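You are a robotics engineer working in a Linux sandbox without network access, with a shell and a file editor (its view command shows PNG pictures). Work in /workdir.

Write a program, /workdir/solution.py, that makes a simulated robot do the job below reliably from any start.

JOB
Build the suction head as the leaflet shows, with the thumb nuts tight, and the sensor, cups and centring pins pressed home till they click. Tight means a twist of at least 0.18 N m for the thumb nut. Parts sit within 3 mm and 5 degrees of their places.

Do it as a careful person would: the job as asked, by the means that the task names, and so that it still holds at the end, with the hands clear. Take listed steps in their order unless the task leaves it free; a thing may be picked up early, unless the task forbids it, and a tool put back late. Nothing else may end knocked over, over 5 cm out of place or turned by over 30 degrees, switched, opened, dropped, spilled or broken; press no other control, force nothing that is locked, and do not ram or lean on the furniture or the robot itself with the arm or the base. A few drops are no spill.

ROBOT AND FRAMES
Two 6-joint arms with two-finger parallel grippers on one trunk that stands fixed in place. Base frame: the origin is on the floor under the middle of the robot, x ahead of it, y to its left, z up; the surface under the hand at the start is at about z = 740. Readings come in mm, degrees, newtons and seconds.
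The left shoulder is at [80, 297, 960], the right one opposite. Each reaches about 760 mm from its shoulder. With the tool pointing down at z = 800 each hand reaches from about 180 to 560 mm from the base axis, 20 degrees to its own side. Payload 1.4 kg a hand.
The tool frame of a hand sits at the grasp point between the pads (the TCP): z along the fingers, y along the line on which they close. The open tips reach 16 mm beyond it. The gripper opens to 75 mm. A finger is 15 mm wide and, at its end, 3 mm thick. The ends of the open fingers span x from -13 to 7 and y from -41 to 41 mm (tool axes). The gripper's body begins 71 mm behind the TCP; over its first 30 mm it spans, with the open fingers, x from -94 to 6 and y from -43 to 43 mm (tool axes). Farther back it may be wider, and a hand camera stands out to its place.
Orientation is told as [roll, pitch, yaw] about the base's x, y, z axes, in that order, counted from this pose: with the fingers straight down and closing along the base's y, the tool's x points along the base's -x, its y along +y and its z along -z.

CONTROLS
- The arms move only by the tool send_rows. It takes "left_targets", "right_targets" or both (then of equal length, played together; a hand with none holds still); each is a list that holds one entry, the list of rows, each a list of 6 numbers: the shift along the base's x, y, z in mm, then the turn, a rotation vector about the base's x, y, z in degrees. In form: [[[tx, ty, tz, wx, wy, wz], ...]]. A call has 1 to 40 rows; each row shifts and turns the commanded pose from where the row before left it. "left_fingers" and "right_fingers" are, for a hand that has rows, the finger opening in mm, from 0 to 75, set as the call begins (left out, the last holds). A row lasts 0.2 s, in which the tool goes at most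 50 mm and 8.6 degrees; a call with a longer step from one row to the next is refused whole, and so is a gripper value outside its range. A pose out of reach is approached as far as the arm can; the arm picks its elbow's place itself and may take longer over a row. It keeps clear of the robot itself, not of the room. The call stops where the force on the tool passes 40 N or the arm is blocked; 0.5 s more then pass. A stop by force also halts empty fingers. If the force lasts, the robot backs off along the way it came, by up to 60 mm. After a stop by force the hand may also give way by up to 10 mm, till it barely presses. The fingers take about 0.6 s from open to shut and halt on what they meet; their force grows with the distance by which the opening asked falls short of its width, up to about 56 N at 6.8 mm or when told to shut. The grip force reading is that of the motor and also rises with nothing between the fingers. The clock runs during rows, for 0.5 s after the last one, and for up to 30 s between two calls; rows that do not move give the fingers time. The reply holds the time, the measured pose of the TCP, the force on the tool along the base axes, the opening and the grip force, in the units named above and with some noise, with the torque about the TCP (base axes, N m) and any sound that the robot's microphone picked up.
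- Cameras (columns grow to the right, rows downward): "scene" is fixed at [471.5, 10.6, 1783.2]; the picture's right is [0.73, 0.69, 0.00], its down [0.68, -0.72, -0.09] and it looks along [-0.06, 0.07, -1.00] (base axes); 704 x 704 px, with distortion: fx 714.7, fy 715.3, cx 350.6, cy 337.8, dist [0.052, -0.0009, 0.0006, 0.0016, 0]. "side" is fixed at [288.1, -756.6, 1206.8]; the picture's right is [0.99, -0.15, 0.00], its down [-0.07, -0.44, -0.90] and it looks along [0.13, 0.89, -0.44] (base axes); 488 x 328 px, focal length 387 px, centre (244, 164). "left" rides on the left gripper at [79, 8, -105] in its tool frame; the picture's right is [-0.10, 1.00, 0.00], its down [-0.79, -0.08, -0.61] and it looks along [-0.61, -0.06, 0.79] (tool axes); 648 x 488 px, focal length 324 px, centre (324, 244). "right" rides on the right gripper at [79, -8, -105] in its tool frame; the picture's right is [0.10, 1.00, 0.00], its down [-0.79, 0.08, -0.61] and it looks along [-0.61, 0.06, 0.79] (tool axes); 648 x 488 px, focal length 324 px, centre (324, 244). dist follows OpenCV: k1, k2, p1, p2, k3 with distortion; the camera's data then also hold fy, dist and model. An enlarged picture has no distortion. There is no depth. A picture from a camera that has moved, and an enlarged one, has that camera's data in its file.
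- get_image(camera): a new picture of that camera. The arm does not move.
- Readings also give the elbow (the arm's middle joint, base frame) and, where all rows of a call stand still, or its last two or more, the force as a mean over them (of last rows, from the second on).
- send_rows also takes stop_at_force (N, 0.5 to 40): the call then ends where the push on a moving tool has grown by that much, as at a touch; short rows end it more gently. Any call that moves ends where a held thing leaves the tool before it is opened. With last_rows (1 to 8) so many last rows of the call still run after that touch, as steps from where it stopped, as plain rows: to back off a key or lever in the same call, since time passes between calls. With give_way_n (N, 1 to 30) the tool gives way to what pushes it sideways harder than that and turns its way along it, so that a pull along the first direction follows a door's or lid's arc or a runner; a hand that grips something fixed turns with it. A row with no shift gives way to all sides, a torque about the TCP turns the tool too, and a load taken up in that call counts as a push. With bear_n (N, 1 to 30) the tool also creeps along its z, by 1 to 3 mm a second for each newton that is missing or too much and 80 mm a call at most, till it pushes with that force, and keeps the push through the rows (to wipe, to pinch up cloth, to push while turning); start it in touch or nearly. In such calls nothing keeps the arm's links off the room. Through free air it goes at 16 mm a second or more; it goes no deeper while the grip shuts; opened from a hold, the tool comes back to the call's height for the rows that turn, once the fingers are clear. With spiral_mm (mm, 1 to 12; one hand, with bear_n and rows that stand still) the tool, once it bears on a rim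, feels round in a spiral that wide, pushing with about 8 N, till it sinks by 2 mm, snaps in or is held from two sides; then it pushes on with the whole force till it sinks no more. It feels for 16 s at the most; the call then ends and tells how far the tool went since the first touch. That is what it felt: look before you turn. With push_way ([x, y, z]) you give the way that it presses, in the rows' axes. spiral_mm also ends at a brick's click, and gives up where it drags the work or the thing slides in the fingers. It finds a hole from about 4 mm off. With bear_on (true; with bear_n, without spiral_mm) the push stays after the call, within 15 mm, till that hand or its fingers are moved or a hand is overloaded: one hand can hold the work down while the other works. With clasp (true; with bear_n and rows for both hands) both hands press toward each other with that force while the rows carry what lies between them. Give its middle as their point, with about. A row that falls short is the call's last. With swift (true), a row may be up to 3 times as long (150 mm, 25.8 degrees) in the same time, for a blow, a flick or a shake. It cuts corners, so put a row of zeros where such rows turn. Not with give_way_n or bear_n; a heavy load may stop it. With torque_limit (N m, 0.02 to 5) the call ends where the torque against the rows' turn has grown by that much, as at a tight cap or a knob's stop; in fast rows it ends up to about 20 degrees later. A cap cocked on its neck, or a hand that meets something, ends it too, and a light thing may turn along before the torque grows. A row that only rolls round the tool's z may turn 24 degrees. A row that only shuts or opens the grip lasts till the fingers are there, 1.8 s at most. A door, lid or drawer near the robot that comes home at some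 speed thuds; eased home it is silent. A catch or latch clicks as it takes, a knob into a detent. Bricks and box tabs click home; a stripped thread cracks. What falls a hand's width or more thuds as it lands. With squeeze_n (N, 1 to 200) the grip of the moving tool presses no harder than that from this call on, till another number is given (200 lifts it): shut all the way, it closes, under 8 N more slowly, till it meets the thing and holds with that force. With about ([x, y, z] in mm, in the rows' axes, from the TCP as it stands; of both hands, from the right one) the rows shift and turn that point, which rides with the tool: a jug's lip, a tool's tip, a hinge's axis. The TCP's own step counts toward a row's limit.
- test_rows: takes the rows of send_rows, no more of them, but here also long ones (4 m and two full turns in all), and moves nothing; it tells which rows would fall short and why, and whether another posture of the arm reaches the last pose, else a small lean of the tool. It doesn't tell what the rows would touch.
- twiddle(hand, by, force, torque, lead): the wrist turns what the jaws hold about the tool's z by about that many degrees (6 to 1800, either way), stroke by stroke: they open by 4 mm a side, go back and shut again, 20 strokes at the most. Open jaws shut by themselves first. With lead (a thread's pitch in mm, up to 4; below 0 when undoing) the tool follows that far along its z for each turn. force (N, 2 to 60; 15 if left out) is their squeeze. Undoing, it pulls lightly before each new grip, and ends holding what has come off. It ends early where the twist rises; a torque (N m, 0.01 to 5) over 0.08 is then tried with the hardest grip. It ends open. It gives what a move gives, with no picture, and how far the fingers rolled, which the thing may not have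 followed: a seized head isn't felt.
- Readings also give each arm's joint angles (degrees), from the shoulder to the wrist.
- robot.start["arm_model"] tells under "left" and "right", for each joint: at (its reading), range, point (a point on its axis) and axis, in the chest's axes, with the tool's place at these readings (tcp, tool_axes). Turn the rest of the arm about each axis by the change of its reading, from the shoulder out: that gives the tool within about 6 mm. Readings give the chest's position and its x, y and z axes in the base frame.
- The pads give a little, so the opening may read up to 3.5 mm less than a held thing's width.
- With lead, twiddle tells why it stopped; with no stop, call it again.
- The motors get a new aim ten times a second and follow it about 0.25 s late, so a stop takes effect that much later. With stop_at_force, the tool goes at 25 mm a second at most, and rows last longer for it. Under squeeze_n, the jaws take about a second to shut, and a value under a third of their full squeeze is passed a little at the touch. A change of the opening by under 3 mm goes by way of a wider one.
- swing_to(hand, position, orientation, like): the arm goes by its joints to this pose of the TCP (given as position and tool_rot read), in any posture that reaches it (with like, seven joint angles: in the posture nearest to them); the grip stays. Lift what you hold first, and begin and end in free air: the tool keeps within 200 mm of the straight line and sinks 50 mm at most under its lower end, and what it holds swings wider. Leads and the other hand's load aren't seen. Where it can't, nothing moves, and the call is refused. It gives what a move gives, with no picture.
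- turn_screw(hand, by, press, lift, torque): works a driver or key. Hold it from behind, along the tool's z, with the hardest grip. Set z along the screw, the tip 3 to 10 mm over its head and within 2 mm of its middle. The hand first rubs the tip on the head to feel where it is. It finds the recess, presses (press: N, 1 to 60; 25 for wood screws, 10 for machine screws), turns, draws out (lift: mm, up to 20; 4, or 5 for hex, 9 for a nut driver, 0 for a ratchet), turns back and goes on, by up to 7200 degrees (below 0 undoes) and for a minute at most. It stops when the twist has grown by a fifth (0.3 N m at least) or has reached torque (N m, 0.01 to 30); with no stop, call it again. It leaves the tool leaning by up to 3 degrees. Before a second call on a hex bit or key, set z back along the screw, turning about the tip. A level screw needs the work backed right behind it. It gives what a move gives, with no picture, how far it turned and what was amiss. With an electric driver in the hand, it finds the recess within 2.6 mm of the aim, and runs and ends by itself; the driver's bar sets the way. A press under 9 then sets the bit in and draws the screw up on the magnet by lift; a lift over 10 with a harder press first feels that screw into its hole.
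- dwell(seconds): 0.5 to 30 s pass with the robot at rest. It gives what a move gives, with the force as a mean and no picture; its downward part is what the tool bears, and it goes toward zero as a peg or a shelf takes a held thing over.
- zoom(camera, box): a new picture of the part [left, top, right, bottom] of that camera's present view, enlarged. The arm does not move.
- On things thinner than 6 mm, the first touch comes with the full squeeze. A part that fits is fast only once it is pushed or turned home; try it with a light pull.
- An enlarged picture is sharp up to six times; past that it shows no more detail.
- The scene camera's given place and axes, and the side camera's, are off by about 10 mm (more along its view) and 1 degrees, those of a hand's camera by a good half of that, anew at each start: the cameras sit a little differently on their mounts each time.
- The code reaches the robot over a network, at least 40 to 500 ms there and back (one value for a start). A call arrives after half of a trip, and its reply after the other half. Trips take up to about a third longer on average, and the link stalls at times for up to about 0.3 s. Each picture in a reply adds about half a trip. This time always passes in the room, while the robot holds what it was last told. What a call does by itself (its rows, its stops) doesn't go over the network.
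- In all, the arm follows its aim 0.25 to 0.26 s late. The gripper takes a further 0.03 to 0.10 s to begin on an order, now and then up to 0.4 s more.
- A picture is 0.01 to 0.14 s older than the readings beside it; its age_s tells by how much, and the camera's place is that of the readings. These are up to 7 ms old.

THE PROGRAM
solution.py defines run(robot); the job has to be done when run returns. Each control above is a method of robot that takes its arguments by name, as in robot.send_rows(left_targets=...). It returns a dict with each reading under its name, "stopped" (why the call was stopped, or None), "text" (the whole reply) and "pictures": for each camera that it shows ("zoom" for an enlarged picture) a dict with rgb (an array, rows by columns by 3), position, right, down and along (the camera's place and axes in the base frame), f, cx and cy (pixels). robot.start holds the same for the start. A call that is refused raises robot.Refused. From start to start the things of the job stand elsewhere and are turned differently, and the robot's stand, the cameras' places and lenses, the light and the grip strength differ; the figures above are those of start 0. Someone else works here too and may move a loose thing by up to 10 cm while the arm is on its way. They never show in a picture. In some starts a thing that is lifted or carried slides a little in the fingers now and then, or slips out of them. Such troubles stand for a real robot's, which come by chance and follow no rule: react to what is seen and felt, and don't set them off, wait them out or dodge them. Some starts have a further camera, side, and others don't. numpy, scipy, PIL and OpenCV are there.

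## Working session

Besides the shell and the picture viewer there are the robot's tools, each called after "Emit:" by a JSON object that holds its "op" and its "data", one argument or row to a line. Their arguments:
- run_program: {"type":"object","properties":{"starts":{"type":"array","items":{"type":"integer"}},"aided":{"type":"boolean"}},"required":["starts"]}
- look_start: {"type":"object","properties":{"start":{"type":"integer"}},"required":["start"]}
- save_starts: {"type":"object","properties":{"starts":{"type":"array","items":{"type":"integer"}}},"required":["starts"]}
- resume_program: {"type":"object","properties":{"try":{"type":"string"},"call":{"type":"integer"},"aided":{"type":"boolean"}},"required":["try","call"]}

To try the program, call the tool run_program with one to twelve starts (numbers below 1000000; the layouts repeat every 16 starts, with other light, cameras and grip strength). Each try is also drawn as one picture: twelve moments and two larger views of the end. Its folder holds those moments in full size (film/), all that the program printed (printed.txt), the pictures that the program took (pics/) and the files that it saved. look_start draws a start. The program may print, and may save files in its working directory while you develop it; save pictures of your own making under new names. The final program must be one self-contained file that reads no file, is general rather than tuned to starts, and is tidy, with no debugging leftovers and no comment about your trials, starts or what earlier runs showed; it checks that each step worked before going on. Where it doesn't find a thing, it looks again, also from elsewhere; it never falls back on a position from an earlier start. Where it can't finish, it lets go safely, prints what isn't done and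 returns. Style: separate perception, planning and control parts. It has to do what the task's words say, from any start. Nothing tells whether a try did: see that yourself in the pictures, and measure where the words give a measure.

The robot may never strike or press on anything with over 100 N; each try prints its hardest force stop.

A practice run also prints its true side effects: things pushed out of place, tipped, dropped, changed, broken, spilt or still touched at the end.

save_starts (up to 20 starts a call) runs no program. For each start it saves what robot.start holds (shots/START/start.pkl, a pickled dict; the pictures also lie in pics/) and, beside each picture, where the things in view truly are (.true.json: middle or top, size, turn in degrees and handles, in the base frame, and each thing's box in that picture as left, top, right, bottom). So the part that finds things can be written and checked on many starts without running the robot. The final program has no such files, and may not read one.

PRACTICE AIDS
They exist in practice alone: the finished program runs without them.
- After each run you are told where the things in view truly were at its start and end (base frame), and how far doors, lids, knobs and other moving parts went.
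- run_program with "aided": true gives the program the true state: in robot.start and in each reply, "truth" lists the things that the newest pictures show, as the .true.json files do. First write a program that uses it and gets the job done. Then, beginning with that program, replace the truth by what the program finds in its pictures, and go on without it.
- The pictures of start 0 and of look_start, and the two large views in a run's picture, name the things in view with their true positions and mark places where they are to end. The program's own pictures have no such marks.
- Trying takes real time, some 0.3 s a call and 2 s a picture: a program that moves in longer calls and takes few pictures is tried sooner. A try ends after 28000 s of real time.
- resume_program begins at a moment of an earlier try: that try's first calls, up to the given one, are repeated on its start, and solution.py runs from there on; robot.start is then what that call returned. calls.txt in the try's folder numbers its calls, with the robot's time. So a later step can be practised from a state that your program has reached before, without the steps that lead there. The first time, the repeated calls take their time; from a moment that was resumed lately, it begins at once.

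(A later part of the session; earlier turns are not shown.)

```bash
cd /workdir && ls && wc -l src/* dev/* && cat b.sh && cat src/a_head.py src/b_geom.py
```

```text
b.sh
dev
mont.py
pics
runs
shots
solution.py
src
start0
v
    15 src/a_head.py
   298 src/b_geom.py
   140 src/c_shapes.py
   239 src/d_fit.py
   177 src/f_arm.py
   171 src/g_world.py
   159 src/h_eyes.py
   213 src/i_survey.py
   277 src/k_plan.py
   163 src/l_route.py
   222 src/m_control.py
   175 src/n_skills.py
    36 src/o_nuts.py
   171 src/p_job.py
    67 dev/base.py
    45 dev/bundle.py
  2398 dev/calib.pkl
     4 dev/cams.pkl
    32 dev/common.py
    44 dev/e1.py
    13 dev/e10.py
    24 dev/e2.py
    16 dev/e3.py
    11 dev/e4.py
    66 dev/e5.py
    16 dev/e6.py
    14 dev/e7.py
    26 dev/e8.py
    33 dev/e9.py
     4 dev/ed.py
    10 dev/f1.py
    25 dev/f2.py
    23 dev/f3.py
    18 dev/f4.py
    53 dev/harness.py
    15 dev/lag.py
    23 dev/lag2.py
    26 dev/m_arm.py
    13 dev/m_body.py
    20 dev/m_col.py
    38 dev/m_finger.py
    22 dev/m_frame.py
    18 dev/m_frame2.py
    39 dev/m_parts.py
    47 dev/m_parts2.py
    16 dev/m_tint.py
    19 dev/m_tray.py
    24 dev/m_tray2.py
    26 dev/off.py
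    15 dev/sv.py
     7 dev/t2.py
    23 dev/t_arm.py
    19 dev/t_gamma.py
    25 dev/t_k.py
     9 dev/t_lay.py
    28 dev/t_pl.py
    17 dev/t_pl2.py
    15 dev/t_pl3.py
    28 dev/t_pl4.py
    21 dev/t_rel.py
    26 dev/t_sv.py
    29 dev/t_tri.py
  6006 total
#!/bin/bash
# b.sh [dev files...] : builds solution.py
cd /workdir; for f in src/*.py; do cat $f; echo; done | cat -s > /tmp/s.py
python3 - "$@" <<'P'
import sys,re
s=''.join(open(f).read().rstrip('\n')+'\n\n\n' for f in sorted(__import__('glob').glob('/workdir/src/*.py'))).rstrip('\n')+'\n'
for f in sys.argv[1:]: s+=open('/workdir/dev/'+f+'.py').read()
compile(s,'solution.py','exec'); open('/workdir/solution.py','w').write(s)
P
"""Builds the suction head of the leaflet with two arms.

The parts of this file, in order: geometry, the shapes of the things, perception, the model of
the arms, planning, control, and the job itself. Lengths are in mm and angles in degrees.
Poses are 4 x 4 matrices.
"""
import itertools
import math

import cv2
import numpy as np
from scipy.optimize import linear_sum_assignment
from scipy.spatial import ConvexHull
from scipy.spatial.transform import Rotation

# ======================================================================================
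# Geometry
# ======================================================================================

X, Y, Z = np.eye(3)


def unit(v):
    v = np.asarray(v, float)
    return v / max(np.linalg.norm(v), 1e-12)


def turn(vector):
    """Rotation matrix of a rotation vector in degrees."""
    return cv2.Rodrigues(np.radians(np.asarray(vector, float)))[0]


def turn_vector(R):
    return Rotation.from_matrix(R[:3, :3]).as_rotvec(degrees=True)


def turn_between(a, b):
    """The least rotation that takes direction a to direction b."""
    axis = np.cross(a, b)
    if np.linalg.norm(axis) < 1e-9:
        axis = np.cross(a, X if abs(unit(a)[0]) < 0.9 else Y)
    return turn(unit(axis) * angle(a, b))


def angle(a, b):
    return math.degrees(math.acos(np.clip(unit(a) @ unit(b), -1, 1)))


def heading(v):
    return math.degrees(math.atan2(v[1], v[0]))


def wrap(degrees, period=360.0):
    return (degrees + period / 2) % period - period / 2


def pose(p=(0, 0, 0), R=None):
    T = np.eye(4)
    T[:3, 3] = p
    if R is not None:
        T[:3, :3] = R[:3, :3]
    return T


def inverse(T):
    return pose(-T[:3, :3].T @ T[:3, 3], T[:3, :3].T)


def apply(T, points):
    return np.asarray(points, float) @ T[:3, :3].T + T[:3, 3]


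def shifted(T, by):
    return pose(T[:3, 3] + by, T)


def nudged(T, step, about=None):
    """T after a shift step[:3] and a turn step[3:] about a point (its own origin if none)."""
    about = T[:3, 3] if about is None else about
    R = turn(step[3:])
    return pose(R @ (T[:3, 3] - about) + about + step[:3], R @ T[:3, :3])


def step_between(A, B, about=None):
    """The step for which nudged(A, step, about) is B."""
    about = A[:3, 3] if about is None else about
    D = B @ inverse(A)
    return np.r_[apply(D, about) - about, turn_vector(D)]


def cross_matrix(v):
    return np.array([[0, -v[2], v[1]], [v[2], 0, -v[0]], [-v[1], v[0], 0]])


def lever(offset):
    """Maps a step about one point to the same step about a point that much farther on."""
    J = np.eye(6)
    J[:3, 3:] = -cross_matrix(offset) * math.pi / 180
    return J


def turned(covariance, R):
    """The covariance of a step, told in other axes."""
    both = np.kron(np.eye(2), R[:3, :3])
    return both @ covariance @ both.T


def spread_of(shift, tilt, axes=np.eye(3)):
    """Covariance of a step whose parts along the given axes have these standard deviations."""
    return turned(np.diag(np.r_[np.ones(3) * shift, np.ones(3) * tilt] ** 2), axes)


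class Lathe:
    """A body of revolution about z.

    The profile lists (radius, z) from the bottom up, with a third number where that corner is
    chamfered by so much. A chamfer of zero marks a soft bend, which shows only as an outline.
    rings are further circles that can be seen on it.
    """

    def __init__(self, profile, at=(0, 0, 0), rings=(), drawn=True):
        self.at, self.drawn = np.array(at, float), drawn
        self.rings = [(ring, "always", None) for ring in rings]
        bends = np.array([(0, profile[0][1]), *[p[:2] for p in profile], (0, profile[-1][1])], float)
        outline = []
        for before, bend, after, (_, _, *chamfer) in zip(bends, bends[1:], bends[2:], profile):
            ways = np.array([unit(bend - before), unit(after - bend)])
            if not chamfer or not chamfer[0]:
                outline.append(bend)
                self.rings.append((bend, "outline" if chamfer else "always", ways))
                continue
            low, high = bend - chamfer[0] * ways[0], bend + chamfer[0] * ways[1]
            outline += [low, high]
            self.rings += [(low, "outline", np.array([ways[0], unit(high - low)])),
                           (high, "outline", np.array([unit(high - low), ways[1]])),
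                           ((low + high) / 2, "crease", ways)]
        self.profile = np.array(outline)
        low, high = self.profile[:-1], self.profile[1:]
        walls = high[:, 1] > low[:, 1]
        self.r0, self.z0, self.z1 = low[walls, 0], low[walls, 1], high[walls, 1]
        self.slope = (high[walls, 0] - self.r0) / (self.z1 - self.z0)
        ring = np.array([[math.cos(a), math.sin(a), 0] for a in np.arange(12) * math.pi / 6])
        self.corners = np.vstack([ring * r + z * Z for r, z in bends[1:-1]]) + self.at

    def edges(self, eye, spacing):
        """Points on the rims and on the outline as seen from eye, with their tangents."""
        points, tangents = [], []
        e = eye - self.at
        for (r, z), shows, ways in self.rings:
            a = np.arange(max(10, int(2 * math.pi * r / spacing)))
            cos, sin = np.cos(2 * math.pi / len(a) * a), np.sin(2 * math.pi / len(a) * a)
            if shows != "always":
                below, above = ways[:, 1:] * (e[0] * cos + e[1] * sin - r) - ways[:, :1] * (e[2] - z)
                keep = below * above < 0 if shows == "outline" \
                    else np.minimum(below, above) > 0.25 * np.linalg.norm(e)
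                cos, sin = cos[keep], sin[keep]
            points.append(np.array([r * cos, r * sin, z + 0 * cos]).T)
            tangents.append(np.array([-sin, cos, 0 * cos]).T)
        for r, z0, z1, slope in zip(self.r0, self.z0, self.z1, self.slope):
            cosine = (r + slope * (e[2] - z0)) / max(math.hypot(e[0], e[1]), 1e-6)
            count = int((z1 - z0) / spacing + 0.5)
            if abs(cosine) > 0.97 or not count:
                continue
            rise = (np.arange(count) + 0.5) / count * (z1 - z0)
            for side in (-1, 1):
                a = math.atan2(e[1], e[0]) + side * math.acos(cosine)
                out = np.array([math.cos(a), math.sin(a), 0])
                points.append(np.outer(r + slope * rise, out) + np.outer(z0 + rise, Z))
                tangents.append(np.tile(unit(slope * out + Z), (count, 1)))
        return np.vstack(points) + self.at, np.vstack(tangents)

    def hides(self, eye, points, grow):
        """Which sight lines from eye to the points pass through the body, grown by so much."""
        e = eye - self.at
        d = points - eye
        dz = np.where(np.abs(d[:, 2]) < 1e-6, 1e-6, d[:, 2])[:, None]
        ta, tb = (self.z0 - grow - e[2]) / dz, (self.z1 + grow - e[2]) / dz
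        t0, t1 = np.maximum(np.minimum(ta, tb), 0), np.minimum(np.maximum(ta, tb), 1)
        r, dr = self.r0 + grow + self.slope * (e[2] - self.z0), self.slope * dz
        a = (d[:, :2] ** 2).sum(1)[:, None] - dr ** 2
        b = (d[:, :2] @ e[:2])[:, None] - r * dr
        c = e[:2] @ e[:2] - r ** 2
        middle = np.clip(-b / np.where(a > 1e-9, a, 1e-9), t0, t1)
        least = np.minimum.reduce([(a * t + 2 * b) * t + c for t in (t0, t1, middle)])
        return ((t0 < t1) & (least < 0)).any(1)

    def skin(self, spacing):
        """Points all over the surface."""
        outline = np.vstack([(0, self.profile[0, 1]), self.profile, (0, self.profile[-1, 1])])
        points = []
        for a, b in zip(outline, outline[1:]):
            for r, z in np.linspace(a, b, int(np.linalg.norm(b - a) / spacing) + 2)[:-1]:
                around = np.linspace(0, 2 * math.pi, int(2 * math.pi * r / spacing) + 2)[:-1]
                points.append(np.c_[r * np.cos(around), r * np.sin(around), z + 0 * around])
        return np.vstack(points) + self.at

    def distance(self, points):
        """Distance of points from the body, roughly; below zero inside it."""
        p = points - self.at
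        z = np.clip(p[:, 2:], self.z0, self.z1)
        out = np.hypot(p[:, :1], p[:, 1:2]) - self.r0 - self.slope * (z - self.z0)
        return np.where(out > 0, np.hypot(out, p[:, 2:] - z),
                        np.where(z == p[:, 2:], out, np.abs(p[:, 2:] - z))).min(1)


class Solid:
    """The convex hull of some corners."""

    def __init__(self, corners, lines=None, drawn=True):
        hull = ConvexHull(corners)
        self.corners = hull.points[hull.vertices]
        self.planes = np.unique(hull.equations.round(5), axis=0)
        self.faces = hull.points[hull.simplices]
        self.drawn = drawn
        if lines is None:
            lines = [hull.points[np.delete(face, k)]
                     for i, face in enumerate(hull.simplices) for k, j in enumerate(hull.neighbors[i])
                     if i < j and hull.equations[i, :3] @ hull.equations[j, :3] < 0.9]
        self.lines = np.array(lines, float)

    def edges(self, eye, spacing):
        points, tangents = [], []
        for a, b in self.lines:
            count = max(1, int(np.linalg.norm(b - a) / spacing / 1.5))
            points.append(a + np.outer((np.arange(count) + 0.5) / count, b - a))
            tangents.append(np.tile(unit(b - a), (count, 1)))
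        return np.vstack(points), np.vstack(tangents)

    def hides(self, eye, points, grow):
        height = self.planes[:, :3] @ eye + self.planes[:, 3] - grow
        rate = (points - eye) @ self.planes[:, :3].T
        t = -height / np.where(np.abs(rate) < 1e-9, 1e-9, rate)
        enter = np.where(rate < 0, t, 0).max(1)
        leave = np.where(rate >= 0, t, 1).min(1)
        return np.maximum(enter, 0) < np.minimum(leave, 1)

    def skin(self, spacing):
        points = []
        for face in self.faces:
            sides = np.linalg.norm(np.roll(face, 1, 0) - np.roll(face, 2, 0), axis=1)
            apex, b, c = np.roll(face, -sides.argmin(), 0)
            for share in np.linspace(0, 1, int(sides.max() / spacing) + 2):
                count = int(share * sides.min() / spacing) + 2
                points.append(apex + share * (np.linspace(b, c, count) - apex))
        return np.vstack(points)

    def distance(self, points):
        return (points @ self.planes[:, :3].T + self.planes[:, 3]).max(1)


def box(xs, ys, zs, **more):
    return Solid(list(itertools.product(xs, ys, zs)), **more)


class Placed:
    """A shape at some pose, as a piece of a larger one."""

    drawn = True

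    def __init__(self, shape, T):
        self.shape, self.T, self.back = shape, T, inverse(T)
        self.corners = apply(T, shape.corners)

    def edges(self, eye, spacing):
        points, tangents = self.shape.edges(apply(self.back, eye), spacing)
        return apply(self.T, points), tangents @ self.back[:3, :3]

    def hides(self, eye, points, grow):
        return self.shape.hides(apply(self.back, eye), apply(self.back, points), grow)

    def distance(self, points):
        return self.shape.distance(apply(self.back, points))


class Shape:
    """A rigid body made of pieces."""

    drawn = True

    def __init__(self, *pieces):
        self.pieces = pieces
        self.corners = np.vstack([piece.corners for piece in pieces])
        self.middle = (self.corners.min(0) + self.corners.max(0)) / 2
        self.radius = np.linalg.norm(self.corners - self.middle, axis=1).max()
        self._skins = {}

    def skin(self, spacing):
        """Points on the surface, about so far apart; the corners are among them."""
        if spacing not in self._skins:
            points = np.vstack([piece.skin(spacing) for piece in self.pieces])
            points = points[self.distance(points) > -0.5]
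            points = points[np.argsort(-np.linalg.norm(points - self.middle, axis=1))]
            _, first = np.unique((points / (0.8 * spacing)).round(), axis=0, return_index=True)
            self._skins[spacing] = points[first]
        return self._skins[spacing]

    def edges(self, eye, spacing):
        found = [piece.edges(eye, spacing) for piece in self.pieces if piece.drawn]
        return np.vstack([f[0] for f in found]), np.vstack([f[1] for f in found])

    def hides(self, eye, points, grow=-0.15):
        hidden = np.zeros(len(points), bool)
        d = points - eye
        t = np.clip(d @ (self.middle - eye) / (d * d).sum(1), 0, 1)
        near = np.linalg.norm(eye + d * t[:, None] - self.middle, axis=1) < self.radius + 3
        if near.any():
            hidden[near] = np.any([piece.hides(eye, points[near], grow) for piece in self.pieces], 0)
        return hidden

    def distance(self, points):
        return np.min([piece.distance(points) for piece in self.pieces], 0)
```

```bash
cd /workdir && cat src/c_shapes.py src/f_arm.py src/g_world.py
```

```text
# ======================================================================================
# The shapes of the things. Each has its origin in the middle of its underside.
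# ======================================================================================

SIDES = (-1, 1)
TABLE = 740.0
PLATE_TOP, SOCKET_TOP, DOWEL_TOP, STUD_TOP, TRAY_TOP = 14.0, 34.0, 26.0, 90.0, 12.0
STUDS = [(100.0 * i, 55.0 * j) for i in SIDES for j in SIDES]
BUSHINGS = [(102.5 * i, 0.0) for i in SIDES]
COLLAR, BLOCK_PLACE = (38.0, 0.0), (-28.0, 0.0)
BARBS, BAR_TOP, BARB_FOOT, BARB_TOP = (-55.0, 0.0, 55.0), 15.7, 23.7, 32.8
SENSOR_HOLDER, PIN_HOLDERS = (95.0, -35.0), [(0.0, 30.0 * i) for i in SIDES]


def post(place, radius, low, high, chamfer=0.6):
    return Lathe([(radius, low), (radius, high, chamfer)], (*place, 0))


def tube(place, radius, bore, low, high, chamfer=0.5):
    return Lathe([(radius, low), (radius, high, chamfer)], (*place, 0), rings=[(bore, high)])


def hole(place, radius, z):
    return Lathe([(radius, z - 0.01, 0), (radius, z)], (*place, 0))


def hexagon(place, radius, low, high):
    return Solid([(place[0] + radius * math.sin(a), place[1] + radius * math.cos(a), z)
                  for a in np.arange(6) * math.pi / 3 for z in (low, high)])


class Kind:
    """A sort of thing.

    period is the least turn about z after which it looks the same, 0 if it is round. A reversible
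    one also looks the same upside down. tilts are the turns from upright in which one that is not
    round may lie. deck is the corner of a flat top on which other things may lie. tints are the
    colours that it shows: ranges of log(red / green), log(blue / green) and brightness, in even
    light. cap is the colour of its top end, if only that end has it. Its weight is in N.
    """

    def __init__(self, name, count, *pieces, tints, period=0, reversible=False, tilts=(), deck=None, cap=None,
                 weight=0.0):
        self.name, self.count, self.shape, self.tints = name, count, Shape(*pieces), tints
        self.period, self.reversible, self.deck, self.cap, self.weight = period, reversible, deck, cap, weight
        self.tilts = [turn(tilt) for tilt in (0 * Z, *tilts)]
        self.height = self.shape.corners[:, 2].max()

    def turns(self, step):
        """The rotations after which it looks the same; for a round one, so many degrees apart."""
        spins = [pose(R=turn(yaw * Z)) for yaw in np.arange(0, 360, self.period or step)]
        flips = [np.eye(4), pose(self.height * Z, turn(180 * X))][:1 + self.reversible]
        return np.array([flip @ spin for flip in flips for spin in spins])


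GREEN = ((-0.25, -0.085), (-0.22, -0.06), (45, 190))
PALE = ((-0.08, 0.12), (-0.2, 0.08), (105, 400))
DARK = ((-0.16, 0.1), (-0.2, 0.1), (0, 115))
RED = ((0.45, 2), (-0.5, 0.2), (30, 300))
ORANGE = ((0.3, 1.2), (-2.5, -0.5), (40, 300))
BRASS = ((-0.03, 0.3), (-0.9, -0.2), (25, 300))
GLARE = ((-0.1, 0.2), (-0.5, 0.05), (190, 400))
BLUE = ((-1.2, -0.2), (0.32, 1), (35, 250))
NAVY = ((-0.6, -0.05), (0.07, 0.5), (0, 130))

FRAME = Kind("frame", 1,
             *[box((-119.9, 119.9), (40 * s, 69.8 * s), (6.4, PLATE_TOP)) for s in SIDES],
             *[box(xs, (-40, 40), (6.4, PLATE_TOP)) for xs in ((-119.9, -85), (-66, 60), (85, 119.9))],
             *[Lathe([(3.95, PLATE_TOP), (3.95, 75.2), (3.95, 87.9, 0), (3.0, 89.8)], (*place, 0))
               for place in STUDS],
             *[tube(place, 9.9, 5.2, PLATE_TOP, 33.8, 0.3) for place in BUSHINGS],
             tube(COLLAR, 10.85, 6.3, PLATE_TOP, SOCKET_TOP, 0.3),
             *[post((BLOCK_PLACE[0] + 19 * s, 0), 2.85, PLATE_TOP, DOWEL_TOP, 1.0) for s in SIDES],
             tints=[PALE], period=360, deck=(120, 70, PLATE_TOP))
SENSOR_TRAY = Kind("sensor tray", 1, box((-145, 145), (-65, 65), (0, TRAY_TOP)),
                   *[post((x, 30 * s), 2.8, TRAY_TOP, 21) for x in (-110, -55, 0) for s in SIDES],
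                   tube(SENSOR_HOLDER, 10.7, 6.4, TRAY_TOP, 31.7),
                   tints=[DARK], period=360, deck=(145, 65, TRAY_TOP))
PIN_TRAY = Kind("pin tray", 1, box((-145, 145), (-65, 65), (0, TRAY_TOP)),
                *[post((x, 30 * s), 4.0, TRAY_TOP, 26.4) for x in (55, 110) for s in SIDES],
                *[tube(place, 9.6, 5.4, TRAY_TOP, 31.5) for place in PIN_HOLDERS],
                tints=[DARK], period=360, deck=(145, 65, TRAY_TOP))
SENSOR = Kind("sensor", 1, Lathe([(5.95, 0, 0.7), (5.95, 68), (5.95, 82, 0.7)]),
              tints=[DARK, ORANGE], cap=ORANGE, weight=0.5)
BLOCK = Kind("vacuum block", 1, box((-27.9, 27.9), (-17.9, 17.9), (0.2, 29.8)),
             *[hole((19 * s, 0), 3.45, 29.8) for s in SIDES],
             *[tube((0, 9 * s), 5.05, 1.8, 37.8, 41) for s in SIDES],
             *[Lathe([(5.5, 30), (5.5, 37)], (0, 9 * s, 0), drawn=False) for s in SIDES],
             tints=[NAVY], period=180, weight=1.5,
             tilts=[s * tilt for s in SIDES for tilt in (18 * X, 18 * Y, 90 * X, 90 * Y, 160 * Y)])
SLEEVE = Kind("spacer sleeve", 4,
              Lathe([(8.93, 0, 0.4), (8.93, 44.4, 0.4)], rings=[(4.58, 0), (4.58, 44.4)]),
              tints=[DARK], reversible=True, weight=0.3)
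RAIL = Kind("cup rail", 2, box((-115, 115), (-13.8, 13.8), (0, BAR_TOP)),
            *[hole((100 * s, 0), 4.85, BAR_TOP) for s in SIDES],
            *[hexagon((x, 0), 7.5, BAR_TOP, BARB_FOOT) for x in BARBS],
            *[post((x, 0), 2.65, BARB_FOOT, BARB_TOP, 0.7) for x in BARBS],
            tints=[RED], period=180, tilts=[90 * X, -90 * X], weight=2.8)
NUT = Kind("thumb nut", 4, Lathe([(8.83, 0), (8.83, 4.65), (12.63, 4.65, 0.2), (12.63, 16.73, 0.2)],
                                 rings=[(4.3, 0), (4.3, 16.73)]),
           tints=[BRASS, GLARE], weight=0.5)
CUP = Kind("suction cup", 6, Lathe([(6.8, 0), (6.8, 9.5, 0), (11.2, 14), (7, 17.2, 0), (11.2, 21.5),
                                    (7, 24, 0), (12, 27.2, 0), (12, 28)], rings=[(2.6, 0)]),
           tints=[BLUE])
PIN = Kind("centring pin", 2,
           Lathe([(4.97, 0, 1.1), (4.97, 20.2), (7.5, 20.2), (7.5, 95.6, 0), (2, 112)]),
           tints=[PALE], weight=0.4)
HOLDERS = {SENSOR: (SENSOR_TRAY, [SENSOR_HOLDER]), PIN: (PIN_TRAY, PIN_HOLDERS)}

# The robot's own body from above: ((middle, half length) in x and in y, top).
PLATFORM = [(((20, 145), (0, 435)), 865), *[(((60, 55), (300 * s, 55)), 1020) for s in SIDES],
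            (((-60, 40), (0, 40)), 1500)]

# The gripper, in the tool frame.
FINGERTIP, WIDE_OPEN = 16.0, 75.0


def finger_shape(side):
    """One finger, with its pad on the plane y = 0. It is a plate that widens toward the palm."""
    stations = ((FINGERTIP, -6.1, 0, 2.85), (-10.7, -28.8, 0.7, 7.6), (-46.5, -63.5, 3.9, 22.5))
    tip, knee, root = np.array([[(x, side * y, z) for x in (6.3, back) for y in (inner, outer)]
                                for z, back, inner, outer in stations])
    return Shape(Solid(np.r_[tip, knee], lines=[(tip[1], knee[1]), (tip[2], knee[2]),
                                                (tip[0], tip[1]), (tip[0], tip[2])]),
                 Solid(np.r_[knee, root], lines=[(knee[1], root[1]),
                                                 (knee[2], (knee[2] + root[2]) / 2)]),
                 Solid([(x, side * y, z) for y in (4, 24)
                        for x, z in ((7, -46.5), (-64, -46.5), (-95, -54), (-95, -70), (7, -70))],
                       drawn=False))


FINGERS = [finger_shape(side) for side in SIDES]
PALM = Shape(box((-95, 7), (-43, 43), (-102, -64)), Lathe([(32, -165), (32, -100)], (-44, 0, 0)))
WRIST = Shape(box((-85, 30), (-45, 45), (-265, -150)))
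CAMERA = Shape(box((65, 103), (-26, 26), (-133, -91)), box((0, 80), (-14, 14), (-135, -108)))


def fingers_at(opening):
    return Shape(*[Placed(finger, pose(Y * side * (opening / 2 - 0.1))) for finger, side in zip(FINGERS, SIDES)])

# ======================================================================================
# The model of the arms: their linkage, and how far they truly are from where they read
# ======================================================================================

HANDS = ("left", "right")
TOOL_DOWN = np.diag([-1.0, 1.0, -1.0])


def turns_about(axis, degrees):
    """Rotation matrices about base axis 0, 1 or 2, for an array of angles."""
    c, s = np.cos(np.radians(degrees)), np.sin(np.radians(degrees))
    R = np.zeros(np.shape(c) + (3, 3))
    i, j = (axis + 1) % 3, (axis + 2) % 3
    R[..., axis, axis], R[..., i, i], R[..., j, j], R[..., i, j], R[..., j, i] = 1, c, c, -s, s
    return R


def poses(p, R):
    """Poses from arrays of places and rotations."""
    T = np.zeros(np.broadcast_shapes(np.shape(p)[:-1], np.shape(R)[:-2]) + (4, 4))
    T[..., :3, :3], T[..., :3, 3], T[..., 3, 3] = R, p, 1
    return T


class Linkage:
    """The six joints of one arm. All methods also take arrays of joint sets or poses."""

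    LOW = np.array([-148.0, -88, 24, -88, 2, -118])
    HIGH = np.array([173.0, 118, 175, 88, 178, 118])
    OFFSET, UPPER, FORE, BEND, NECK = 20.0, 264.0, 252.25, 13.76, 73.9
    TO_TCP = np.array([44.0, 0, 166.3])

    def __init__(self, hand):
        self.mirror = 1 if hand == "right" else -1
        self.shoulder = np.array([60.0, -300 * self.mirror, 960])

    def chain(self, q):
        """The places of the shoulder, the elbow and the two wrist joints."""
        swing = np.radians(self.mirror * q[..., :1])
        out = np.cos(swing) * X + np.sin(swing) * Y
        pitches = np.radians(np.cumsum(q[..., 1:4], -1) - (0, self.BEND, 0))[..., None]
        links = (np.sin(pitches) * out[..., None, :] + np.cos(pitches) * Z) \
            * np.array([[self.UPPER], [self.FORE], [self.NECK]])
        first = (self.shoulder + self.OFFSET * out)[..., None, :]
        return np.cumsum(np.concatenate([first, links], -2), -2)

    def pose(self, q):
        R = (turns_about(2, self.mirror * q[..., 0]) @ turns_about(1, q[..., 1:4].sum(-1) - 180)
             @ turns_about(0, self.mirror * (90 - q[..., 4]))
             @ turns_about(2, -self.mirror * q[..., 5]) @ TOOL_DOWN)
        return poses(self.chain(q)[..., 3, :] + R @ self.TO_TCP, R)

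    def joints(self, T):
        """The joints for a pose; not a number where it is too far."""
        wrist = T[..., :3, 3] - T[..., :3, :3] @ self.TO_TCP - self.shoulder
        swing = np.degrees(np.arctan2(wrist[..., 1], wrist[..., 0]))
        M = turns_about(2, -swing) @ T[..., :3, :3] @ TOOL_DOWN
        pitch = np.arctan2(M[..., 0, 2], M[..., 2, 2]) + math.pi
        out = np.hypot(wrist[..., 0], wrist[..., 1]) - self.OFFSET - self.NECK * np.sin(pitch)
        up = wrist[..., 2] - self.NECK * np.cos(pitch)
        cosine = (out ** 2 + up ** 2 - self.UPPER ** 2 - self.FORE ** 2) / (2 * self.UPPER * self.FORE)
        elbow = np.arccos(np.where(np.abs(cosine) < 1, cosine, np.nan))
        lift = np.arctan2(out, up) - np.arctan2(self.FORE * np.sin(elbow),
                                                self.UPPER + self.FORE * np.cos(elbow))
        yaw = np.arcsin(np.clip(M[..., 1, 2], -1, 1))
        roll = np.arctan2(M[..., 1, 0], M[..., 1, 1])
        q = np.degrees(np.stack([self.mirror * np.radians(swing), lift, elbow, pitch - lift - elbow,
                                 self.mirror * yaw, -self.mirror * roll], -1))
        return q + (0, 0, self.BEND, -self.BEND, 90, 0)

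    def slack(self, q):
        """How many degrees the joints are inside their ranges."""
        return np.nan_to_num(np.minimum(q - self.LOW, self.HIGH - q).min(-1), nan=-90)


class Calibration:
    """A Kalman filter over the errors of both arms and the place of the frame.

    For each arm it holds the joints' offsets and sag, the error of the hand camera's mount and a
    remainder that is forgotten as the arm moves on. It learns from every sight of the frame.
    """

    BASE, FRAME_PLACE = slice(0, 6), slice(6, 9)
    JOINTS, TOOL, MOUNT, REST = slice(0, 9), slice(9, 15), slice(15, 21), slice(21, 27)
    REST_SPREAD = np.array([0.8, 0.8, 0.8, 0.2, 0.2, 0.2])
    PIVOT = np.array([450.0, 0, 740])

    def __init__(self):
        self.links = {hand: Linkage(hand) for hand in HANDS}
        self.frame_at_first = np.eye(4)
        per_arm = np.r_[[2.5] * 6, [1.0] * 3, [1.0] * 3, [0.3] * 3, [5.0] * 3, [0.4] * 3,
                        self.REST_SPREAD]
        spread = np.r_[20, 20, 8, 0.3, 0.3, 1.2, [0.01] * 3, per_arm, per_arm]
        self.x, self.P = np.zeros(len(spread)), np.diag(spread ** 2)
        self.own = {hand: 9 + 27 * k + np.arange(27) for k, hand in enumerate(HANDS)}

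    def _parts(self, hand, x):
        own = x[self.own[hand]]
        before = nudged(np.eye(4), x[self.BASE], self.PIVOT)
        after = nudged(np.eye(4), own[self.TOOL] + own[self.REST])
        return before, own[self.JOINTS], after

    def _bend(self, hand, q, errors):
        """How far the links stand from the joints' readings."""
        chain = self.links[hand].chain(q)
        out = np.linalg.norm((chain - chain[..., 3:, :])[..., :2], axis=-1)
        pitch = np.radians(q[..., 1:4].sum(-1))
        loads = np.stack([out[..., 0] / 400 - 1, out[..., 1] / 250 - 1, np.sin(pitch)], -1)
        return errors[:6] + (loads * errors[6:]) @ np.eye(6)[1:4]

    def tool(self, hand, q, x=None):
        """The true pose of the tool at these joint readings."""
        before, errors, after = self._parts(hand, self.x if x is None else x)
        return before @ self.links[hand].pose(q + self._bend(hand, q, errors)) @ after

    def joints(self, hand, T):
        """The joint readings at which the tool truly has this pose."""
        before, errors, after = self._parts(hand, self.x)
        links = self.links[hand].joints(inverse(before) @ T @ inverse(after))
        return links - self._bend(hand, links - self._bend(hand, links, errors), errors)

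    def mount(self, hand, x=None):
        """The pose of the hand camera in the tool frame."""
        s = self.links[hand].mirror
        right, along = unit([0.0972 * s, 0.9953, 0]), unit([-0.6096, 0.0595 * s, 0.7905])
        down = unit(np.cross(along, right))
        nominal = pose([79.3, -7.75 * s, -104.6], np.c_[np.cross(down, along), down, along])
        return nudged(nominal, (self.x if x is None else x)[self.own[hand]][self.MOUNT])

    def camera(self, hand, q, x=None):
        return self.tool(hand, q, x) @ self.mount(hand, x)

    def frame(self, x=None):
        dx, dy, yaw = (self.x if x is None else x)[self.FRAME_PLACE]
        return nudged(self.frame_at_first, np.array([dx, dy, 0, 0, 0, yaw]))

    def _slopes(self, seen, about):
        """How the pose seen(x) changes with the state, as steps about a point."""
        T = seen(self.x)
        return np.array([step_between(T, seen(self.x + 1e-3 * d), about) / 1e-3
                         for d in np.eye(len(self.x))]).T

    def expect(self, seen, about):
        """The covariance of the pose seen(x), which is one as a camera sees it."""
        H = self._slopes(seen, about)
        return H @ self.P @ H.T

    def learn(self, seen, sighting, floor):
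        """Takes in a sighting of the pose seen(x); floor is the covariance it can't get under."""
        noise = np.linalg.inv(sighting.information + 1e-6 * np.eye(6)) + floor
        before = self.x.copy()
        for _ in range(2):
            H = self._slopes(seen, sighting.about)
            back = step_between(sighting.T, seen(self.x), sighting.about)
            gain = self.P @ H.T @ np.linalg.inv(H @ self.P @ H.T + noise)
            self.x = before + gain @ (H @ (self.x - before) - back)
        self.P -= gain @ H @ self.P
        self.P = (self.P + self.P.T) / 2

    def arm_moved(self, hand, degrees):
        keep = 0.9 * math.exp(-degrees / 60)
        rest = self.own[hand][self.REST]
        self.x[rest] *= keep
        self.P[rest] *= keep
        self.P[:, rest] *= keep
        self.P[rest, rest] += (1 - keep ** 2) * self.REST_SPREAD ** 2

    def frame_disturbed(self, shift, yaw):
        at = np.arange(len(self.x))[self.FRAME_PLACE]
        self.P[at, at] += np.array([shift, shift, yaw]) ** 2

    def frame_seen_at(self, T, first):
        """Takes the frame's pose from the fixed camera. The first one defines the world's axes."""
        if first or np.abs(step_between(self.frame(), T)).max() > 1.0:
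            at = np.arange(len(self.x))[self.FRAME_PLACE]
            self.frame_at_first, self.x[at], self.P[at], self.P[:, at] = T, 0, 0, 0
            self.frame_disturbed(*((0.01, 0.01) if first else (0.7, 0.3)))
# ======================================================================================
# What is known of the workplace
# ======================================================================================

class Thing:
    """A thing with its pose on the table, on the frame or in a hand.

    doubt is the covariance of a step about its middle, in the axes of what carries it.
    """

    def __init__(self, kind, local, doubt, carrier="table"):
        self.kind, self.local, self.doubt, self.carrier = kind, local, doubt, carrier


def resting(kind, R, camera, ray, floor):
    """The pose in which a thing, so turned, lies on the floor with its middle on a camera's ray."""
    way, corners = camera[:3, :3] @ ray, (kind.shape.corners - kind.shape.middle) @ R.T
    height = TABLE + kind.shape.middle[2]
    for _ in range(0 if kind.deck else 2):
        middle = camera[:3, 3] + way * (height - camera[2, 3]) / way[2]
        height = (floor(corners + middle) - corners[:, 2]).max()
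    return pose(camera[:3, 3] + way * (height - camera[2, 3]) / way[2] - R @ kind.shape.middle, R)


def settled(R):
    """A rotation, set upright, level or upside down if it nearly is."""
    axis = R[:3, 2]
    nearest = max((Z, -Z, unit(axis * (1, 1, 0))), key=lambda way: way @ axis)
    return (turn_between(axis, nearest) if angle(axis, nearest) < 12 else np.eye(3)) @ R[:3, :3]


def disc(radius):
    return cv2.getStructuringElement(cv2.MORPH_ELLIPSE, (2 * int(radius) + 1,) * 2)


class Terrain:
    """A map of how high everything stands, in cells of 2 mm."""

    CELL, CORNER, SIZE = 2.0, np.array([-140.0, -760.0]), np.array([540, 760])
    MARGINS = (0, 2, 6, 12, 20)

    def __init__(self, world, but=()):
        self.heights = world.ground.copy()
        shapes = [(thing.kind.shape, world.pose(thing)) for thing in world.things
                  if thing.carrier not in HANDS and thing not in but]
        points = np.vstack([apply(T, shape.skin(2.0)) for shape, T in shapes])
        np.maximum.at(self.heights.ravel(), self.cells(points), np.float32(points[:, 2]))
        grown, self.grown = self.heights, []
        for more in np.diff((0, *self.MARGINS)):
            grown = cv2.dilate(grown, disc(more / self.CELL))
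            self.grown.append(grown.ravel())

    @classmethod
    def places(cls):
        cells = np.indices(cls.SIZE).transpose(1, 2, 0) * cls.CELL + cls.CORNER
        return np.dstack([cells, np.full(cls.SIZE, TABLE)])

    @classmethod
    def cells(cls, points):
        rows, columns = (((points[..., k] - np.float32(cls.CORNER[k])) / cls.CELL + 0.5)
                         .astype(np.int32).clip(0, cls.SIZE[k] - 1) for k in (0, 1))
        return rows * np.int32(cls.SIZE[1]) + columns

    def gaps(self, tools, points):
        """For each margin and pose, how far the lowest of these points of a tool is above the map."""
        placed = (np.float32(tools[:, :3]).reshape(-1, 4) @ np.float32(np.c_[points, np.ones(len(points))]).T)
        placed = placed.reshape(len(tools), 3, -1).transpose(0, 2, 1)
        cells = self.cells(placed)
        return np.array([(placed[..., 2] - grown[cells]).min(1) for grown in self.grown])


class Body:
    """The link to the robot, with its newest readings."""

    def __init__(self, robot):
        self.robot, self.readings = robot, dict(robot.start)

    def call(self, control, **arguments):
        reply = getattr(self.robot, control)(**arguments)
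        self.readings.update((key, value) for key, value in reply.items() if key != "pictures")
        return reply

    def joints(self, hand):
        """The joint angles, from the tool's pose, which is read more finely than they are."""
        R = Rotation.from_euler("xyz", self.readings[hand + "_tool_rot"], degrees=True).as_matrix()
        fine = Linkage(hand).joints(pose(self.readings[hand + "_position"], R @ TOOL_DOWN))
        coarse = np.delete(np.array(self.readings[hand + "_joint angles"], float), 2)
        return fine if np.abs(fine - coarse).max() < 1.5 else coarse

    def opening(self, hand):
        return float(self.readings[hand + "_opening"])


class World:
    """The things, and where they and the hands are."""

    def __init__(self, body):
        self.body, self.calibration = body, Calibration()
        self.frame = Thing(FRAME, np.eye(4), np.zeros((6, 6)), "frame")
        self.things = [self.frame]
        self.table_top = self.ground = None

    def carrier_pose(self, carrier):
        if carrier in HANDS:
            return self.calibration.tool(carrier, self.body.joints(carrier))
        return self.calibration.frame() if carrier == "frame" else np.eye(4)

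    def pose(self, thing):
        return self.carrier_pose(thing.carrier) @ thing.local

    def hand_over(self, thing, carrier, T=None):
        """Notes that something else now carries a thing, where it is or at the pose T."""
        T = self.pose(thing) if T is None else T
        change = inverse(self.carrier_pose(carrier)) @ self.carrier_pose(thing.carrier)
        thing.local, thing.doubt = inverse(self.carrier_pose(carrier)) @ T, turned(thing.doubt, change)
        thing.carrier = carrier

    def touches(self, thing, point, height):
        """Notes that a point of a thing has met something at a known height."""
        carrier, middle, at = self.carrier_pose(thing.carrier), *apply(thing.local, [thing.kind.shape.middle, point])
        slope = carrier[2, :3] @ lever(at - middle)[:3]
        gain = thing.doubt @ slope / (slope @ thing.doubt @ slope + 0.3 ** 2)
        thing.local = nudged(thing.local, gain * (height - apply(carrier, at)[2]), middle)
        thing.doubt = thing.doubt - np.outer(gain, slope @ thing.doubt)

    def load(self, hand):
        return next((thing for thing in self.things if thing.carrier == hand), None)

    def floor(self, points):
        """The height of the table, or of the deck that is well under each point."""
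        heights = np.full(len(points), TABLE)
        for thing in self.things:
            if thing.kind.deck:
                local = np.abs(apply(inverse(self.pose(thing)), points))
                heights[(local[:, :2] + 2.5 < thing.kind.deck[:2]).all(1)] = TABLE + thing.kind.deck[2]
        return heights

    def likelihood(self, kind, T):
        """A bonus for a usual way to lie, and a penalty for leaning with nothing to lean on."""
        tilt = angle(T[:3, 2], Z * (np.sign(T[2, 2]) if kind.reversible else 1))
        if abs(wrap(tilt, 90)) < 10:
            return 0.06 if tilt < 45 else 0.0
        around = apply(T, kind.shape.middle) + (kind.shape.radius + 6) * turns_about(2, np.arange(0, 360, 30)) @ X
        return -0.04 if np.ptp(self.floor(around)) else -0.2

    def clashes(self, kind, T, but=()):
        """Whether a thing of this kind at T would be where another one is."""
        middle = kind.shape.middle
        core = apply(T, np.vstack([middle, middle + 0.5 * (kind.shape.skin(kind.shape.radius / 5) - middle)]))
        tray, _ = HOLDERS.get(kind, (None, ()))
        for other in (thing for thing in self.things if thing not in but and thing.kind is not tray):
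            local = apply(inverse(self.pose(other)), core)
            if np.linalg.norm(local[0] - other.kind.shape.middle) < kind.shape.radius + other.kind.shape.radius:
                inside = other.kind.shape.distance(local) < 0.5
                if other.kind.deck and not kind.deck:
                    inside &= local[:, 2] > other.kind.deck[2] + 2
                if inside.mean() > 0.06:
                    return True
        return False

    def assembly(self, but=()):
        """The shape of the frame with all that is on it."""
        return Shape(*[Placed(thing.kind.shape, thing.local) for thing in self.things
                       if thing.carrier == "frame" and thing not in but])

    def screens(self, camera, but=()):
        """All that may hide something from a camera, placed in the camera's frame."""
        carriers = {name: inverse(camera) @ self.carrier_pose(name) for name in (*HANDS, "frame", "table")}
        found = [Placed(t.kind.shape, carriers[t.carrier] @ t.local) for t in self.things if t not in but]
        return found + [Placed(shape, carriers[hand]) for hand in HANDS
                        for shape in (fingers_at(self.body.opening(hand)), PALM)]
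```

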